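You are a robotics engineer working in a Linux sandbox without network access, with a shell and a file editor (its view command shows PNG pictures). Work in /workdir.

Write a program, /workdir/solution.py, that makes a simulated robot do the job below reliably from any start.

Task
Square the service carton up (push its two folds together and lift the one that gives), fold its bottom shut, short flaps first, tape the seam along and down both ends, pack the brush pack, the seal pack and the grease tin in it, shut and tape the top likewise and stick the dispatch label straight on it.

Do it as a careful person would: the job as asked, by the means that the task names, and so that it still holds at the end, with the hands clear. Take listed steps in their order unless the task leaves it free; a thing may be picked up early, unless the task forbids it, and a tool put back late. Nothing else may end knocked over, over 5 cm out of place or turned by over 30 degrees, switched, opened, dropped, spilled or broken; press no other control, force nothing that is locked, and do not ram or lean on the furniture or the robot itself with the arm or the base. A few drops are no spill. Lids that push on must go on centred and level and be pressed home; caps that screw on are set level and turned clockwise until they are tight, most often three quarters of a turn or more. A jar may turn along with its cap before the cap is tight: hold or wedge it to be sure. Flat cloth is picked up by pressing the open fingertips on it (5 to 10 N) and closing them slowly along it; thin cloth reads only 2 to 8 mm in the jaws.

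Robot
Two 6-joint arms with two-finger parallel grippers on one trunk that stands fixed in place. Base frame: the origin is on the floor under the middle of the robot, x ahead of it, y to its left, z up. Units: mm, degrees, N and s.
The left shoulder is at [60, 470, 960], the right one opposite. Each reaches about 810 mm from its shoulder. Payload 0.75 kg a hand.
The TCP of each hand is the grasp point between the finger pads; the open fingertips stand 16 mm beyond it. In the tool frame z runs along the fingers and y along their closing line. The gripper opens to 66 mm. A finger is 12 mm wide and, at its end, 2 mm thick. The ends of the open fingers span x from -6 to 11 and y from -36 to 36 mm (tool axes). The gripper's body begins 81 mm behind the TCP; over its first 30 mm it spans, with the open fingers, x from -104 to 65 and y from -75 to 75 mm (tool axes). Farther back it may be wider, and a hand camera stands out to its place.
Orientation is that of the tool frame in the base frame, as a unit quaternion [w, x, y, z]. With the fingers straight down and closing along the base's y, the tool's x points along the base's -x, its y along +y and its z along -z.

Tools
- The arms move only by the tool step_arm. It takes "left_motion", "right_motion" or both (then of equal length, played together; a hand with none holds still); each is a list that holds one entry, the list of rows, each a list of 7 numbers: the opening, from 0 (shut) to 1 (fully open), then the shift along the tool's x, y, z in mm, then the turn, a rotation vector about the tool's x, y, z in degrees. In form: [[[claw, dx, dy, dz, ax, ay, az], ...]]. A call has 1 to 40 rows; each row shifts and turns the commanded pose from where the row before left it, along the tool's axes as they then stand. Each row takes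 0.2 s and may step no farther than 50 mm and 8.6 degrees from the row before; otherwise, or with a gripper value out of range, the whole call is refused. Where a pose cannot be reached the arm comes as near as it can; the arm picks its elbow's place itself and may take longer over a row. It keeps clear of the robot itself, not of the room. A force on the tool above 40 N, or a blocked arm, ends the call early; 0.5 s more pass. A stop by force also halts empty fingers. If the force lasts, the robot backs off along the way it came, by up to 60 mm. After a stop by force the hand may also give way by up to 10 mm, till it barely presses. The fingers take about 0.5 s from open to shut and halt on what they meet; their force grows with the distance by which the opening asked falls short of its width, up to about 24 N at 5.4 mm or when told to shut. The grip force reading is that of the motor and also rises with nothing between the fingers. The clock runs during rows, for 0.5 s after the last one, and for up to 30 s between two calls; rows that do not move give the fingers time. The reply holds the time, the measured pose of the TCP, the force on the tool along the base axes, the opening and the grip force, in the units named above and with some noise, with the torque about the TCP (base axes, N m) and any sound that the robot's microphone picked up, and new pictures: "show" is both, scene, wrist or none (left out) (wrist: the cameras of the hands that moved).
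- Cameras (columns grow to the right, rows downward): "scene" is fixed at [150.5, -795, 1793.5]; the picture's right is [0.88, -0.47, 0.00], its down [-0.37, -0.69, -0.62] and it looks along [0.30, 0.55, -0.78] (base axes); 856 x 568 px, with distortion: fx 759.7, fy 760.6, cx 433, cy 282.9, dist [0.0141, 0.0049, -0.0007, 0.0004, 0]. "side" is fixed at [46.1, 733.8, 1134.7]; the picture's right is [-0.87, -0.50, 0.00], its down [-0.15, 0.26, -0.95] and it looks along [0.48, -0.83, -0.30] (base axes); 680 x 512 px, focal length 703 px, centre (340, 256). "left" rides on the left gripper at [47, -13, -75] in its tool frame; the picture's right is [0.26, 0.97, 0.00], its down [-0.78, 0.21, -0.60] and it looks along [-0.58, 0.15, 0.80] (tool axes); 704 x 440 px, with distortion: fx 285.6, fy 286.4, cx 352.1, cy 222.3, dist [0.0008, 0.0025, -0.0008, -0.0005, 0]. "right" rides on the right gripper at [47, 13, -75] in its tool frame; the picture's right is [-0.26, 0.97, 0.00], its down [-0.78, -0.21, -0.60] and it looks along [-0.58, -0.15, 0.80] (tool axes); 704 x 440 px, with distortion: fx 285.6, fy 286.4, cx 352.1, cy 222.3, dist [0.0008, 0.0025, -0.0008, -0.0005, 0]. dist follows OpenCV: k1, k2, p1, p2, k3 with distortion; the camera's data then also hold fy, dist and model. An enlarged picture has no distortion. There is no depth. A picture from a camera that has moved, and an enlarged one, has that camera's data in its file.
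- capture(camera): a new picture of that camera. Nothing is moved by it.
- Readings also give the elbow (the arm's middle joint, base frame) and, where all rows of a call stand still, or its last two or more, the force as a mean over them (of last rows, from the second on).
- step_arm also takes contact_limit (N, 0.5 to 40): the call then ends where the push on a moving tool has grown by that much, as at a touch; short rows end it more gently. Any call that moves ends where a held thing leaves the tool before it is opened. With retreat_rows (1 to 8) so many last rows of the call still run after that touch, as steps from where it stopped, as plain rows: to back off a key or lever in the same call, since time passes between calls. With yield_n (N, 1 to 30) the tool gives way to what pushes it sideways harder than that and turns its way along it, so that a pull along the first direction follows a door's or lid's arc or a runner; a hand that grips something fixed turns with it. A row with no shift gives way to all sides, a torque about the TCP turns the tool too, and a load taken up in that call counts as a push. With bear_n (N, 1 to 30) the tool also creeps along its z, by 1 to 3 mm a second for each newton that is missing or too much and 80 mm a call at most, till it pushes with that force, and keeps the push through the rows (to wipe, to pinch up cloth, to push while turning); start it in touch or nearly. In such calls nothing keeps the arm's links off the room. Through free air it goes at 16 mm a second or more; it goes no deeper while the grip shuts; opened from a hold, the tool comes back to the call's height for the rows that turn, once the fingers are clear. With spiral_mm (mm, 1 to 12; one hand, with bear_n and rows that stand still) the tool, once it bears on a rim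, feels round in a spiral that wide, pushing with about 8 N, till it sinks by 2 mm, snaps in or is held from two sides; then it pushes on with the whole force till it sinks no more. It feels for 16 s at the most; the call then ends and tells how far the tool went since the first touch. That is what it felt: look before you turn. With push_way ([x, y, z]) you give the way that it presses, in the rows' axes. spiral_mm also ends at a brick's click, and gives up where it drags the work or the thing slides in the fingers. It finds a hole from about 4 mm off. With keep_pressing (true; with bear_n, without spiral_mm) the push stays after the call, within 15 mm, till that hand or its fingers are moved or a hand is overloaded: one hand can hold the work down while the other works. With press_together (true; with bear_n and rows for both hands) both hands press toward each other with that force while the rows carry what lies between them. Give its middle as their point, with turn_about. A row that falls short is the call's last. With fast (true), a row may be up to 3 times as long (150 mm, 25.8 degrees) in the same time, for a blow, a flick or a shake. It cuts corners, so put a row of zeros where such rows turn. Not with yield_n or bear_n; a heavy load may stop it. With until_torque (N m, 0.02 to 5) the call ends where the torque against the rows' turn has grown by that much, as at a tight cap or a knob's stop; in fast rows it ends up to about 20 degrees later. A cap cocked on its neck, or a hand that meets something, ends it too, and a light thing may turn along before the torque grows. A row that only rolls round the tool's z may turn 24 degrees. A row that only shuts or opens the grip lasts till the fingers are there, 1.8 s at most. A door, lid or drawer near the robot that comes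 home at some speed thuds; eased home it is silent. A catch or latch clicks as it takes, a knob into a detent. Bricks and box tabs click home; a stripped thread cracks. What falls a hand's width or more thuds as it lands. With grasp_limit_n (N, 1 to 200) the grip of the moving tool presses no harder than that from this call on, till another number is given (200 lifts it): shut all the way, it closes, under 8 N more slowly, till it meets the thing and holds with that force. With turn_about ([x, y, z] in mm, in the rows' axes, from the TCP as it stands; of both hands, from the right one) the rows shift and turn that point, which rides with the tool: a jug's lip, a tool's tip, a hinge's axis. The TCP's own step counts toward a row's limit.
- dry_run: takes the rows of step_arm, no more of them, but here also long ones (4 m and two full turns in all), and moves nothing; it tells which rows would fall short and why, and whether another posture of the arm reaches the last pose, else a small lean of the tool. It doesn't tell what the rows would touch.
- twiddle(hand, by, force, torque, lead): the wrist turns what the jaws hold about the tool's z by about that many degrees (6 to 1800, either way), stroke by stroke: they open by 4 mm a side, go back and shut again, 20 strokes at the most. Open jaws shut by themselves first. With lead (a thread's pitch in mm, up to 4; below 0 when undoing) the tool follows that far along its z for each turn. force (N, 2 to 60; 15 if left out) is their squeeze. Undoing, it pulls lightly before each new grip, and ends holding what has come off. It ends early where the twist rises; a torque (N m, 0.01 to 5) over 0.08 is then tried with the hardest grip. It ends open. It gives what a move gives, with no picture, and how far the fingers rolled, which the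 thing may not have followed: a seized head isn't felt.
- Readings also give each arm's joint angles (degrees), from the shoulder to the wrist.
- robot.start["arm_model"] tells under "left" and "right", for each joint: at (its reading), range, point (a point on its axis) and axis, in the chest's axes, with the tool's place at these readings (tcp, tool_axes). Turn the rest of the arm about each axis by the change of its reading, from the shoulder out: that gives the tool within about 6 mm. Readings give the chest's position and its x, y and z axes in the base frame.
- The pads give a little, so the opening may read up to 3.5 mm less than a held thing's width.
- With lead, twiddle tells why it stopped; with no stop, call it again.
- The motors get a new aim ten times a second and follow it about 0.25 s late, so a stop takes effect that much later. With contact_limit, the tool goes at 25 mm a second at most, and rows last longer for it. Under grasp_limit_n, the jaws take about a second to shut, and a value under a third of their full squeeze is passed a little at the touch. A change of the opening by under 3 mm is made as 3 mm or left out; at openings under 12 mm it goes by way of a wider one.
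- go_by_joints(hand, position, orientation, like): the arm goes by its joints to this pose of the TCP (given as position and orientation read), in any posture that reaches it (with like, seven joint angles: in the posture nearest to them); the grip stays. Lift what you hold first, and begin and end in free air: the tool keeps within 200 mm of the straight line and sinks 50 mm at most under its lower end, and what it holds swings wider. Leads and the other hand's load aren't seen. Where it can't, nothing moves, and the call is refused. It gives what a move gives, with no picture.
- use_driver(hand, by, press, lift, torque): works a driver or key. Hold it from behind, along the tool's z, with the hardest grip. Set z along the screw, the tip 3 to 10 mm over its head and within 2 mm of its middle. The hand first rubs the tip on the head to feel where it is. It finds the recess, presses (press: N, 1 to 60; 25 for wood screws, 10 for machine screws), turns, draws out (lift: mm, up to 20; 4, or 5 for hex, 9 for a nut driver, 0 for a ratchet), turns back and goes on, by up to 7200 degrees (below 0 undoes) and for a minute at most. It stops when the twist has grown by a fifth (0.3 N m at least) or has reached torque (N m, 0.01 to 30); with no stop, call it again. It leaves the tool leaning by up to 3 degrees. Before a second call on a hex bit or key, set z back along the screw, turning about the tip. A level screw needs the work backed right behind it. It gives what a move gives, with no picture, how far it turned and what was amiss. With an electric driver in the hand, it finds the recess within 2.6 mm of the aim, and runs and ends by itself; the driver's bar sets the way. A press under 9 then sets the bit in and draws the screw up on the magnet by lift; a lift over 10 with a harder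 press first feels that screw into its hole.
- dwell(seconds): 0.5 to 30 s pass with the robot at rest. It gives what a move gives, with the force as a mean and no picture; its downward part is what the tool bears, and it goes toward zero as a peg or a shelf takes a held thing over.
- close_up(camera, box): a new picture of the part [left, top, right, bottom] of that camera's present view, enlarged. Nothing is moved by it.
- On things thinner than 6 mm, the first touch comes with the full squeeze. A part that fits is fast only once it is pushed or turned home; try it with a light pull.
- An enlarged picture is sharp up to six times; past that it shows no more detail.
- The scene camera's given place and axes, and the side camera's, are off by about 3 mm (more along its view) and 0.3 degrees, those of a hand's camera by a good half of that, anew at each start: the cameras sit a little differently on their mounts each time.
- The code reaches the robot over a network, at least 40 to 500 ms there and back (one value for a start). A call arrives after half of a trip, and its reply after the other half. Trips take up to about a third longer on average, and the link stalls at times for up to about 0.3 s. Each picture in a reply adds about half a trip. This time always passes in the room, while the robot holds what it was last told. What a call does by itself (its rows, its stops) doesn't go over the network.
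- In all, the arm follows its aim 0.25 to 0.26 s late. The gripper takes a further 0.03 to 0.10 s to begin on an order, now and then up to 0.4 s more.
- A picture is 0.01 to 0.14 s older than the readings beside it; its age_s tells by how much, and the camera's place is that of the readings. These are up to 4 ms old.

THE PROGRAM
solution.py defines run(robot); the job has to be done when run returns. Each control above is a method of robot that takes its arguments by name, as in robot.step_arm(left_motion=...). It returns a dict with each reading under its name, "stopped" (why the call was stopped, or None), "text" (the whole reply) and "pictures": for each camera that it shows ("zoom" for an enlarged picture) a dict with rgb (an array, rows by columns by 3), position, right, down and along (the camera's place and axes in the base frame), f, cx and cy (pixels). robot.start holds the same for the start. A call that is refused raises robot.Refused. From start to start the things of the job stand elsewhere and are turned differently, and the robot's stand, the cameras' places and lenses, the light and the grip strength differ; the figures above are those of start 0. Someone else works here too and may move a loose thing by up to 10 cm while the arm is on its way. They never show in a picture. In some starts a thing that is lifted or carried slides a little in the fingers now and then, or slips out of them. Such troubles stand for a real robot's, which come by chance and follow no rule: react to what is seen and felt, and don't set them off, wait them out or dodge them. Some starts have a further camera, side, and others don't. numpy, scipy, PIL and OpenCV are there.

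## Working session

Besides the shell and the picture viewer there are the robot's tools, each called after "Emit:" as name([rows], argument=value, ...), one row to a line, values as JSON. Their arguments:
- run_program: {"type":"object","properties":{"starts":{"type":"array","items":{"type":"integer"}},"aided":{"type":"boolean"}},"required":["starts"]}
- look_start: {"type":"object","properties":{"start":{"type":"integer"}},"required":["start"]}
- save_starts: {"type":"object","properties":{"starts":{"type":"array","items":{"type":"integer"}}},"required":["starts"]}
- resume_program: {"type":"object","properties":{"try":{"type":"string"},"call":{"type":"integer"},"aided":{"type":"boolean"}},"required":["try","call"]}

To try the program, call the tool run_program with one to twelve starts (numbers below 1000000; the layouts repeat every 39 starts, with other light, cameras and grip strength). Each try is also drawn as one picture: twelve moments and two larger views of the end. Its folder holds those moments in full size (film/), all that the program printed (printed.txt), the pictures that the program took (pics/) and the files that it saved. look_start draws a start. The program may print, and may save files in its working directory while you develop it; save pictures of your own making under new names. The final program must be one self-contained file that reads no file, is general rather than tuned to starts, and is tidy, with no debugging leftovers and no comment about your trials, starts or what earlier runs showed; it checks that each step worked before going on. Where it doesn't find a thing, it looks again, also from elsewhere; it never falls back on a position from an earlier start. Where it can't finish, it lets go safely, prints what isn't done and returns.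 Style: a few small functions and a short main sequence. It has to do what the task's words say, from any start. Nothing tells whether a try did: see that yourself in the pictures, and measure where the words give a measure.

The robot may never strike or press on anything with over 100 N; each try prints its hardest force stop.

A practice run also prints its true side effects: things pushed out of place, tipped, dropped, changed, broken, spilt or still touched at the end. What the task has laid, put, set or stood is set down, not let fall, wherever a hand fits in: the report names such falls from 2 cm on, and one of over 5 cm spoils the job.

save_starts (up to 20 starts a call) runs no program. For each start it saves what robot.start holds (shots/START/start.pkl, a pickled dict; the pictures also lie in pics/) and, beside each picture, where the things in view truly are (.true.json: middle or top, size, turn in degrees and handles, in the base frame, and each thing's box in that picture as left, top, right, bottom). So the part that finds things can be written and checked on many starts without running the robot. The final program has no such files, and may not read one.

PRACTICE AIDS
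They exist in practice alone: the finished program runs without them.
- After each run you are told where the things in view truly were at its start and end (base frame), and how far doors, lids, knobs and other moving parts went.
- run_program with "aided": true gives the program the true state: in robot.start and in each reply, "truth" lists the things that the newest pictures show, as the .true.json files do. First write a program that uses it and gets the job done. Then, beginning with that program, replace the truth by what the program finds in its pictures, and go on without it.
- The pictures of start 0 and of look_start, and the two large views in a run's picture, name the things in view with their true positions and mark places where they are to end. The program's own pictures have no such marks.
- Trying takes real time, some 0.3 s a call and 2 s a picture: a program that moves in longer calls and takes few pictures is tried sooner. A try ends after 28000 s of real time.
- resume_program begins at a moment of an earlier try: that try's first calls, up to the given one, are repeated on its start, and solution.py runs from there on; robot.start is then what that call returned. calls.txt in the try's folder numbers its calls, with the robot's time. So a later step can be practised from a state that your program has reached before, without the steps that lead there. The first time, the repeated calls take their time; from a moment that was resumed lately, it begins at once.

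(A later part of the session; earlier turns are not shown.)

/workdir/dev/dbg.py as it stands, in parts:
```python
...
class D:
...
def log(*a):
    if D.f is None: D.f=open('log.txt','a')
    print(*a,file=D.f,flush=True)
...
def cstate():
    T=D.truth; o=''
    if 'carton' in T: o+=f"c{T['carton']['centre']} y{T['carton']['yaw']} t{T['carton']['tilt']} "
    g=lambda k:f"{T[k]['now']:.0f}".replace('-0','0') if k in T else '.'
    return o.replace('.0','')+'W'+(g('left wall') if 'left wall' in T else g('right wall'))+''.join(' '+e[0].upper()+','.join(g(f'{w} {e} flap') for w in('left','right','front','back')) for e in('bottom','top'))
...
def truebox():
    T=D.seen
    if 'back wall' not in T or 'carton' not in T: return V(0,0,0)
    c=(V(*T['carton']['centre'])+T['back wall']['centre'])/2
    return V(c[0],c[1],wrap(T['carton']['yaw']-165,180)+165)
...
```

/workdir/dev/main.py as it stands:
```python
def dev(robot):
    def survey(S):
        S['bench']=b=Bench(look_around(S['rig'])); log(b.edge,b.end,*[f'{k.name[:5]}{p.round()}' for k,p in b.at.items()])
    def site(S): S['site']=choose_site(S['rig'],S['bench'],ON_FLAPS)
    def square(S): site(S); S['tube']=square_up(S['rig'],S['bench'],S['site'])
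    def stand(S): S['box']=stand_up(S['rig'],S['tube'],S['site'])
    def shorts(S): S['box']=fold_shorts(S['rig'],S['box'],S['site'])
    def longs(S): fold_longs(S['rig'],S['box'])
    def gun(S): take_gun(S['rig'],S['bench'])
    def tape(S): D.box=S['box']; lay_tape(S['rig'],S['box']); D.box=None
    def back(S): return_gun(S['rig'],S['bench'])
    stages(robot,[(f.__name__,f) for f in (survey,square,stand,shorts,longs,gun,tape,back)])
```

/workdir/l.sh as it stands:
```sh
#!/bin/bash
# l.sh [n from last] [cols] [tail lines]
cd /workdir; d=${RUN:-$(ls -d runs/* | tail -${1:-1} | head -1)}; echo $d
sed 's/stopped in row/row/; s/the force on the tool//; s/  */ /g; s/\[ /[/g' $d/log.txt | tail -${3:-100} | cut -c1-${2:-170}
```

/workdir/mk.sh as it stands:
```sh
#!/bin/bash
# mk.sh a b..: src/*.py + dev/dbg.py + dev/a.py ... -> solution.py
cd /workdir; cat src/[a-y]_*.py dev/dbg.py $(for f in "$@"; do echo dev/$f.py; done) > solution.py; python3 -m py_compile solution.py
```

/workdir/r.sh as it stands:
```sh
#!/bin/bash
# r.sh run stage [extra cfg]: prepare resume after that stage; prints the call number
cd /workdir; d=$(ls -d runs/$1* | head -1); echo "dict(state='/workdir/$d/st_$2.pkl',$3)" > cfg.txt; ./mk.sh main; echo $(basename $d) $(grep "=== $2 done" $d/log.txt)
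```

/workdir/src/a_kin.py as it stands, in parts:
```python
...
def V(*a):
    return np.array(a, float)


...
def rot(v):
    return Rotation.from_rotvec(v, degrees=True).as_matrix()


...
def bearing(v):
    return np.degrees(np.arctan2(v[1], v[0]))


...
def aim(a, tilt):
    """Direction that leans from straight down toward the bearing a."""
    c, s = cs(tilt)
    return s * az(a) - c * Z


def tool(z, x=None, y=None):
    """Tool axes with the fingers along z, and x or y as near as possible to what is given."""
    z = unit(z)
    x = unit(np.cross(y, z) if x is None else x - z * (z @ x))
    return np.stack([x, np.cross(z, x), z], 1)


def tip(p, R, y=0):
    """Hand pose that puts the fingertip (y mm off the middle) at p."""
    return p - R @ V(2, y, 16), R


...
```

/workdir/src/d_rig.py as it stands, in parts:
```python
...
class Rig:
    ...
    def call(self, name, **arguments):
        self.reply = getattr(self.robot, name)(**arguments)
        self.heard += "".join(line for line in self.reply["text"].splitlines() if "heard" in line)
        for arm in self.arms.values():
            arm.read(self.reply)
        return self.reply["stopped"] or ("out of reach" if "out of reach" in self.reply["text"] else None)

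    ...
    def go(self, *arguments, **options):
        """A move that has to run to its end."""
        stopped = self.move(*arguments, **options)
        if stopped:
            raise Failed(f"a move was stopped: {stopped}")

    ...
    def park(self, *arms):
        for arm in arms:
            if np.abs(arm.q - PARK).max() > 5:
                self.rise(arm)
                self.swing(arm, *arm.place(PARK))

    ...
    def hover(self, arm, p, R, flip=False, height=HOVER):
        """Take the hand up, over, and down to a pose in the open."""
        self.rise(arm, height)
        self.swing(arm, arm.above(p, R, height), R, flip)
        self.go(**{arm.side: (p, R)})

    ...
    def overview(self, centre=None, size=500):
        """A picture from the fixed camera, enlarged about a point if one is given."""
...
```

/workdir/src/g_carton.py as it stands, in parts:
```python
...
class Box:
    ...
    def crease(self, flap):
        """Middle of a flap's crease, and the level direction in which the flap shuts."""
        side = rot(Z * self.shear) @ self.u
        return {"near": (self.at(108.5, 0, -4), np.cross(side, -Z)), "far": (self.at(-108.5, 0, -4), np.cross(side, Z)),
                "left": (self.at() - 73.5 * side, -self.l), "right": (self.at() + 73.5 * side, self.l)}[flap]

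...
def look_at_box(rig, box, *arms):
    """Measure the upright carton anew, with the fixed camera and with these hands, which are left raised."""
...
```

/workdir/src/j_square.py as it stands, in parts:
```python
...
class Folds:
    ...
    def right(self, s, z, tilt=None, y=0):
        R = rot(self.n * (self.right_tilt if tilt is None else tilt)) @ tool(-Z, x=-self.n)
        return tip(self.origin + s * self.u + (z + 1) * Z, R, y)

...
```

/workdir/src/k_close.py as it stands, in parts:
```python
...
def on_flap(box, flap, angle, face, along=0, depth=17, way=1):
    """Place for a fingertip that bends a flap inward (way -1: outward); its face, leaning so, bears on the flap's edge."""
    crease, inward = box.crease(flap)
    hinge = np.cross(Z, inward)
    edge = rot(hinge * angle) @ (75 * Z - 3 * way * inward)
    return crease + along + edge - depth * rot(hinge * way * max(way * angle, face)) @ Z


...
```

Emit:
run_program(starts=[1], aided=true)

```text
start 1: the program ran to its end; ended at 399 s after 146 calls; force stops 0; side effects: none; picture: runs/066_start1/film.png
truly, at the start (base frame, mm): service carton middle [435.0, -66.0, 742.0], turned -100.0 degrees; brush pack middle [335.0, 120.0, 755.0], turned 16.0 degrees; service carton inside top [391.0, -59.0, 818.0], turned -100.0 degrees; seal pack middle [433.0, 399.0, 753.0], turned -142.0 degrees; grease tin middle [553.0, 334.0, 757.0], turned 23.0 degrees; dispatch label middle [525.0, 218.0, 815.0], turned -91.0 degrees; label feeder middle [551.0, 217.0, 777.0], turned -91.0 degrees; service carton front bottom flap middle [348.0, -51.0, 742.0], turned to 0.0 degrees (shut 90.0, open 0.0); service carton back bottom flap middle [322.0, -199.0, 751.0], turned to 0.0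 degrees (shut 90.0, open 0.0); service carton left bottom flap middle [358.0, -17.0, 748.0], turned to 0.0 degrees (shut 90.0, open 0.0); service carton back wall middle [410.0, -214.0, 751.0], turned to 178.0 degrees (shut 90.0, open 0.0); service carton left wall middle [441.0, -32.0, 748.0], turned to 2.0 degrees (shut 90.0, open 0.0); service carton right bottom flap middle [320.0, -234.0, 744.0], turned to -0.0 degrees (shut 90.0, open 0.0); service carton right wall middle [404.0, -249.0, 744.0], turned to 2.0 degrees (shut 90.0, open 0.0); service carton front top flap middle [523.0, -81.0, 742.0], turned to 0.0 degrees (shut 90.0, open 0.0); service carton left top flap middle [525.0, -46.0, 748.0], turned to 0.0 degrees (shut 90.0, open 0.0)
truly, at the end (base frame, mm): service carton middle [443.0, -65.0, 866.0], turned 159.0 degrees; brush pack middle [376.0, 275.0, 755.0], turned 1.0 degrees; service carton inside top [415.0, -137.0, 911.0], turned 159.0 degrees; seal pack middle [433.0, 399.0, 753.0], turned -142.0 degrees; grease tin middle [553.0, 334.0, 757.0], turned 23.0 degrees; dispatch label middle [525.0, 218.0, 815.0], turned -91.0 degrees; service carton right bottom flap middle [307.0, -94.0, 951.0], turned to 1.0 degrees (shut 90.0, open 0.0); service carton right wall middle [306.0, -94.0, 866.0], turned to 86.1 degrees (shut 90.0, open 0.0); service carton back bottom flap middle [377.0, -206.0, 955.0], turned to -2.1 degrees (shut 90.0, open 0.0); service carton front bottom flap middle [443.0, -65.0, 955.0], turned to -0.0 degrees (shut 90.0, open 0.0); service carton right top flap middle [306.0, -94.0, 782.0], turned to 0.0 degrees (shut 90.0, open 0.0); service carton back wall middle [377.0, -205.0, 866.0], turned to 93.9 degrees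 (shut 90.0, open 0.0); service carton left bottom flap middle [514.0, -176.0, 951.0], turned to -0.0 degrees (shut 90.0, open 0.0); service carton front top flap middle [442.0, -66.0, 778.0], turned to 1.5 degrees (shut 90.0, open 0.0); service carton back top flap middle [377.0, -205.0, 778.0], turned to -0.2 degrees (shut 90.0, open 0.0); service carton left wall middle [514.0, -176.0, 866.0], turned to 86.1 degrees (shut 90.0, open 0.0)
truly, parts that move: service carton front bottom flap turns from 90 (shut) to 0 (open) degrees: 0 at the start, 0 to 0 on the way, -0 at the end; service carton back bottom flap turns from 90 (shut) to 0 (open) degrees: 0 at the start, -17 to 0 on the way, -2.1 at the end; service carton left bottom flap turns from 90 (shut) to 0 (open) degrees: 0 at the start, 0 to 0 on the way, -0 at the end; service carton back wall turns from 90 (shut) to 0 (open) degrees: 178 at the start, 45 to 178 on the way, 93.9 at the end; service carton left wall turns from 90 (shut) to 0 (open) degrees: 2 at the start, 2 to 135 on the way, 86.1 at the end; service carton right bottom flap turns from 90 (shut) to 0 (open) degrees: -0 at the start, -0 to 1 on the way, 1 at the end; service carton right wall turns from 90 (shut) to 0 (open) degrees: 2 at the start, 2 to 135 on the way, 86.1 at the end; service carton front top flap turns from 90 (shut) to 0 (open) degrees: 0 at the start, 0 to 1.7 on the way, 1.5 at the end
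EXC Failed('the long flap is not in the hand')
```

```bash
cd /workdir; ./l.sh 1 190 70
```

```text
runs/066_start1
256.0 516.0 tape [555. -435. -8.] leafl[760. -109. -2.] flat [427. -140. 81.] dispa[528. 219. -2.] seal [435. 399. 38.] brush[338. 120. 15.] greas[556. 336. 0.]
=== survey done call=59 t=134
 > choose_site [375. -145. 169.] score 22 
 > Bench.locate flat carton [424.6 -142.6 79.9] true [422. -139.9 -100. ] (23s)
 > squaring_plan [424.6 -142.6 79.9] -> [424.6 -142.6 79.9] (-25, 33, 15, -1, 33) 
 > Bench.locate brush pack [338.4 120.1 15. ] true [335. 120. 16.] 
 > Bench.locate flat carton [424.5 -141.7 80. ] true [422. -139.9 -100. ] (19s)
 > squaring_plan [424.5 -141.7 80. ] -> [424.5 -141.7 80. ] (-25, 33, 15, -1, 33) 
#103 push_folds:1040 L[438 65 756] e[4 -3 13] F[0 -2 2] w0 STOP row 6 (left hand): changed by as much as was asked; the c 
#105 push_folds:1041 R[372 -342 754] e[6 0 13] F[-2 2 2] w0 STOP row 7 (right hand): changed by as much as was asked; the 
 > search [436. -65. -100. 93.] share 0.77 true [434.5 -57.5 80. ] c[434, -61, 742] y-100 t0 W93 B0,0,0,0 T0,0,.,0 
=== square done call=123 t=329
 > search [379. -146. 169. 91. -2. -5. -2. -2.] share 0.74 true [376.5 -143. 169. ] c[390, -67, 866] y169 t90 W91 B0,0,0,-2 T.,0,2,0 
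=== stand done call=142 t=386
#144 fold_shorts:1168 L[258 -41 997] e[0 0 1] F[0 -1 1] w44 
#145 fold_shorts:1169 L[304 -50 975] e[1 1 0] F[-3 10 0] w44 c[442, -65, 866] y159 t90 W86 B0,1,0,-2 T.,0,2,0
EXC Failed('the long flap is not in the hand')
```

```bash
cd /workdir; cp src/k_close.py /tmp/k_pinch.py; cat > dev/x1.py <<'E'
def fold_short(rig, box, flap):
    hinge = np.cross(Z, box.crease(flap)[1])
    def pose(angle, up=0):
        lean = np.interp(angle, (60, 110), (35, 0)) if flap=='far' else np.interp(angle, (60, 105, 125), (35, 0, -22))
        aside = min(1,1 - lean / 35)
        R = rot(hinge * lean) @ tool(aim(bearing(box.l), 19 * aside), x=-box.l)
        return tip(on_flap(box, flap, angle, 59, 22 * aside * box.l, np.interp(angle, (0, 59), (10, 18))) + up * Z, R)
    start = box.flaps[flap] - 4
    rig.right.opening = 0; D.quiet=True
    rig.hover(rig.right, *pose(start, 25))
    for a in (0,20,40,60,80,100,110,120,130,140):
        rig.go(40, touching=a>0, right=[pose(a-5),pose(a)])
        rig.overview(); T=D.seen; n={'far':'left','near':'right'}[flap]; W=V(*T[n+' wall']['centre'])+47*Z; e=np.cross(T[n+' bottom flap']['axis'],Z); e=e*np.sign(e@box.crease(flap)[1]); d=rig.right.p+rig.right.R@V(2,0,16)-W
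        log(a,'true',T[n+' bottom flap']['now'],'r',round(np.hypot(d@e,d[2])),'ang',round(np.degrees(np.arctan2(d@e,d[2]))),'lat',round(d@np.cross(Z,e)),truebox(),cstate().split(' W')[1],V(*rig.reply['right_wrist_force']).round())
    rig.call("dwell", seconds=30)
    rig.go(70, touching=True, right=[pose(a, 6) for a in range(140, 90, -10)] + [pose(95, 70)])
    box.flaps[flap] = 76
def fold_shorts(rig,box,site):
    rig.park(rig.left)
    for f in('far','near'): fold_short(rig,box,f); box=look_at_box(rig,box,rig.right)
    return box
E
./r.sh 066 stand "stop='shorts'"; ./mk.sh x1 main
```

```text
066_start1 === stand done call=142 t=386
```

Emit:
resume_program(try="066_start1", call=142, aided=true)

```text
start 1: the program ran to its end; ended at 537 s after 66 calls; force stops 0; side effects: none; picture: runs/067_start1/film.png
truly, at the start (base frame, mm): service carton middle [435.0, -66.0, 742.0], turned -100.0 degrees; brush pack middle [335.0, 120.0, 755.0], turned 16.0 degrees; service carton inside top [391.0, -59.0, 818.0], turned -100.0 degrees; seal pack middle [433.0, 399.0, 753.0], turned -142.0 degrees; grease tin middle [553.0, 334.0, 757.0], turned 23.0 degrees; dispatch label middle [525.0, 218.0, 815.0], turned -91.0 degrees; label feeder middle [551.0, 217.0, 777.0], turned -91.0 degrees; service carton front bottom flap middle [348.0, -51.0, 742.0], turned to 0.0 degrees (shut 90.0, open 0.0); service carton back bottom flap middle [322.0, -199.0, 751.0], turned to 0.0 degrees (shut 90.0, open 0.0); service carton left bottom flap middle [358.0, -17.0, 748.0], turned to 0.0 degrees (shut 90.0, open 0.0); service carton back wall middle [410.0, -214.0, 751.0], turned to 178.0 degrees (shut 90.0, open 0.0); service carton left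 wall middle [441.0, -32.0, 748.0], turned to 2.0 degrees (shut 90.0, open 0.0); service carton right bottom flap middle [320.0, -234.0, 744.0], turned to -0.0 degrees (shut 90.0, open 0.0); service carton right wall middle [404.0, -249.0, 744.0], turned to 2.0 degrees (shut 90.0, open 0.0); service carton front top flap middle [523.0, -81.0, 742.0], turned to 0.0 degrees (shut 90.0, open 0.0); service carton left top flap middle [525.0, -46.0, 748.0], turned to 0.0 degrees (shut 90.0, open 0.0)
truly, at the end (base frame, mm): service carton middle [319.0, -48.0, 866.0], turned 172.0 degrees; brush pack middle [376.0, 275.0, 755.0], turned 1.0 degrees; service carton inside top [308.0, -124.0, 911.0], turned 172.0 degrees; seal pack middle [433.0, 399.0, 753.0], turned -142.0 degrees; grease tin middle [553.0, 334.0, 757.0], turned 23.0 degrees; dispatch label middle [525.0, 218.0, 815.0], turned -91.0 degrees; service carton back bottom flap middle [286.0, -200.0, 955.0], turned to -3.8 degrees (shut 90.0, open 0.0); service carton left bottom flap middle [398.0, -136.0, 948.0], turned to 23.1 degrees (shut 90.0, open 0.0); service carton front bottom flap middle [319.0, -48.0, 955.0], turned to -0.1 degrees (shut 90.0, open 0.0); service carton right bottom flap middle [191.0, -106.0, 951.0], turned to -1.1 degrees (shut 90.0, open 0.0); service carton back wall middle [286.0, -198.0, 866.0], turned to 94.0 degrees (shut 90.0, open 0.0); service carton left wall middle [413.0, -139.0, 866.0], turned to 86.0 degrees (shut 90.0, open 0.0); service carton back top flap middle [286.0, -198.0, 778.0], turned to -0.5 degrees (shut 90.0, open 0.0); service carton left top flap middle [413.0, -139.0, 782.0], turned to -0.0 degrees (shut 90.0, open 0.0); service carton right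 top flap middle [192.0, -106.0, 782.0], turned to 0.0 degrees (shut 90.0, open 0.0); service carton front top flap middle [319.0, -48.0, 778.0], turned to 1.2 degrees (shut 90.0, open 0.0)
truly, parts that move: service carton front bottom flap turns from 90 (shut) to 0 (open) degrees: 0 at the start, -0.1 to 0 on the way, -0.1 at the end; service carton back bottom flap turns from 90 (shut) to 0 (open) degrees: 0 at the start, -17 to 0 on the way, -3.8 at the end; service carton left bottom flap turns from 90 (shut) to 0 (open) degrees: 0 at the start, 0 to 50.3 on the way, 23.1 at the end; service carton back wall turns from 90 (shut) to 0 (open) degrees: 178 at the start, 45 to 178 on the way, 94 at the end; service carton left wall turns from 90 (shut) to 0 (open) degrees: 2 at the start, 2 to 135 on the way, 86 at the end; service carton right bottom flap turns from 90 (shut) to 0 (open) degrees: -0 at the start, -1.1 to -0 on the way, -1.1 at the end; service carton right wall turns from 90 (shut) to 0 (open) degrees: 2 at the start, 2 to 135 on the way, 86 at the end; service carton front top flap turns from 90 (shut) to 0 (open) degrees: 0 at the start, 0 to 3.2 on the way, 1.2 at the end
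```

```bash
cd /workdir; ./l.sh 1 190 70
```

```text
runs/067_start1
#144 fold_shorts:1441 L[123 724 1050] e[-1 0 -10] F[2 6 4] w0 c[390, -67, 866] y169 t90 W91 B0,0,0,-2 T.,0,2,0
0 true 2.6 r 70 ang -11 lat 2 [376. -143. 169.] 90 B3,0,0,-2 T0,.,2,0 [8. 7. 2.]
20 true 7.2 r 69 ang -6 lat 1 [359.5 -140.5 169. ] 90 B7,0,0,-2 T0,.,1,0 [8. 6. 4.]
40 true 22.3 r 65 ang 10 lat 2 [359.5 -140.5 169. ] 90 B22,0,0,-2 T0,.,1,0 [5. 5. 9.]
60 true 50.3 r 58 ang 39 lat 1 [366.5 -140.5 169. ] 90 B50,0,0,-2 T0,.,2,-1 [0. 1. 9.]
80 true 26.7 r 24 ang -51 lat -3 [306.5 -123.5 169. ] 86 B27,0,0,-2 T0,.,2,-1 [-5. -5. -0.]
100 true 23.2 r 17 ang -111 lat -11 [306.5 -123.5 169. ] 86 B23,0,0,-3 T0,.,1,-1 [-7. -6. -1.]
110 true 23.7 r 17 ang -121 lat -16 [311.5 -124.5 169. ] 86 B24,0,0,-3 T0,.,1,-1 [-7. -4. 6.]
120 true 31.4 r 18 ang -129 lat -17 [317.5 -125.5 169. ] 86 B31,0,0,-3 T0,.,2,-1 [-5. -5. 14.]
130 true 36.0 r 20 ang -121 lat -17 [325. -126.5 169. ] 86 B36,0,0,-4 T0,.,3,-2 [-4. -6. 16.]
140 true 40.6 r 23 ang -119 lat -17 [332.5 -128.5 170. ] 86 B41,0,0,-4 T0,.,3,-3 [-2. -6. 20.]
 > search [376. -139. 170. 86. 2. -5. 64. -3.] share 0.65 true [305. -125. 170.] c[323, -50, 866] y170 t90 W86 B23,0,0,-4 T0,0,.,-1 
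0 true -0.0 r 95 ang 43 lat 2 [305. -125. 170.] 86 B23,0,0,-4 T.,0,1,-1 [-5. -6. -2.]
20 true -0.0 r 109 ang 54 lat 3 [305. -125. 170.] 86 B23,0,0,-4 T.,0,1,-1 [-7. -6. -2.]
40 true -0.0 r 121 ang 65 lat 3 [305. -125. 170.] 86 B23,0,0,-4 T0,.,1,-1 [-7. -6. -1.]
60 true -0.0 r 128 ang 76 lat 4 [305. -125. 170.] 86 B23,0,0,-4 T0,.,1,-1 [-7. -6. -0.]
80 true -0.0 r 130 ang 86 lat 13 [305. -125. 170.] 86 B23,0,0,-4 T0,.,1,-1 [6. 6. -0.]
100 true -0.0 r 130 ang 94 lat 22 [305. -125. 170.] 86 B25,0,0,-4 T0,0,1,-1 [6. 5. -1.]
110 true -0.0 r 129 ang 98 lat 25 [305. -125.5 170. ] 86 B25,0,0,-4 T0,.,1,-1 [6. 5. -0.]
120 true -0.0 r 127 ang 102 lat 25 [305. -125.5 170. ] 86 B23,0,0,-4 T0,.,1,-1 [5. 6. -1.]
130 true -0.0 r 123 ang 106 lat 25 [305. -125.5 170. ] 86 B23,0,0,-4 T.,0,1,-1 [1. 1. 3.]
140 true -0.0 r 122 ang 110 lat 25 [303.5 -125.5 170. ] 86 B23,0,0,-4 T.,0,1,-1 [1. 1. 3.]
 > search [369. -134. 172. 90. 78. -6. 59. -2.] share 0.67 true [302.5 -123. 172. ] c[319, -48, 866] y172 t90 W86 B23,-1,0,-4 T0,0,.,0 
=== shorts done call=208 t=537
```

```bash
cd /workdir && wc -l src/* dev/main.py && cat mk.sh r.sh l.sh m.sh cfg.txt
```

```text
  130 src/a_kin.py
   88 src/b_cam.py
   81 src/c_fit.py
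  202 src/d_rig.py
  126 src/e_things.py
   89 src/f_survey.py
   80 src/g_carton.py
   58 src/h_site.py
   81 src/i_packs.py
  190 src/j_square.py
  165 src/k_close.py
   24 src/y_main.py
   12 dev/main.py
 1326 total
#!/bin/bash
# mk.sh a b..: src/*.py + dev/dbg.py + dev/a.py ... -> solution.py
cd /workdir; cat src/[a-y]_*.py dev/dbg.py $(for f in "$@"; do echo dev/$f.py; done) > solution.py; python3 -m py_compile solution.py
#!/bin/bash
# r.sh run stage [extra cfg]: prepare resume after that stage; prints the call number
cd /workdir; d=$(ls -d runs/$1* | head -1); echo "dict(state='/workdir/$d/st_$2.pkl',$3)" > cfg.txt; ./mk.sh main; echo $(basename $d) $(grep "=== $2 done" $d/log.txt)
#!/bin/bash
# l.sh [n from last] [cols] [tail lines]
cd /workdir; d=${RUN:-$(ls -d runs/* | tail -${1:-1} | head -1)}; echo $d
sed 's/stopped in row/row/; s/the force on the tool//; s/  */ /g; s/\[ /[/g' $d/log.txt | tail -${3:-100} | cut -c1-${2:-170}
#!/bin/bash
# m.sh cols width names...  (montage from last run)
cd /workdir; d=${RUN:-$(ls -d runs/* | tail -1)}; c=$1; w=$2; shift 2; cd $d
python3 -c "
import sys; sys.path.insert(0,'/workdir/dev')
from vis import *
fs=[f for a in sys.argv[1:] for f in sorted(glob.glob(a+'.png'))]
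ims=[]
for f in fs:
    i=cv2.imread(f); i=cv2.resize(i,($w,int(i.shape[0]*$w/i.shape[1])),interpolation=cv2.INTER_AREA); i=(255*(i/255.)**.75).astype(np.uint8); cv2.putText(i,f[:-4],(4,14),0,.5,(0,255,0)); ims.append(i)
montage(ims,$c,$w)" "$@"
dict(state='/workdir/runs/066_start1/st_stand.pkl',stop='shorts')
```

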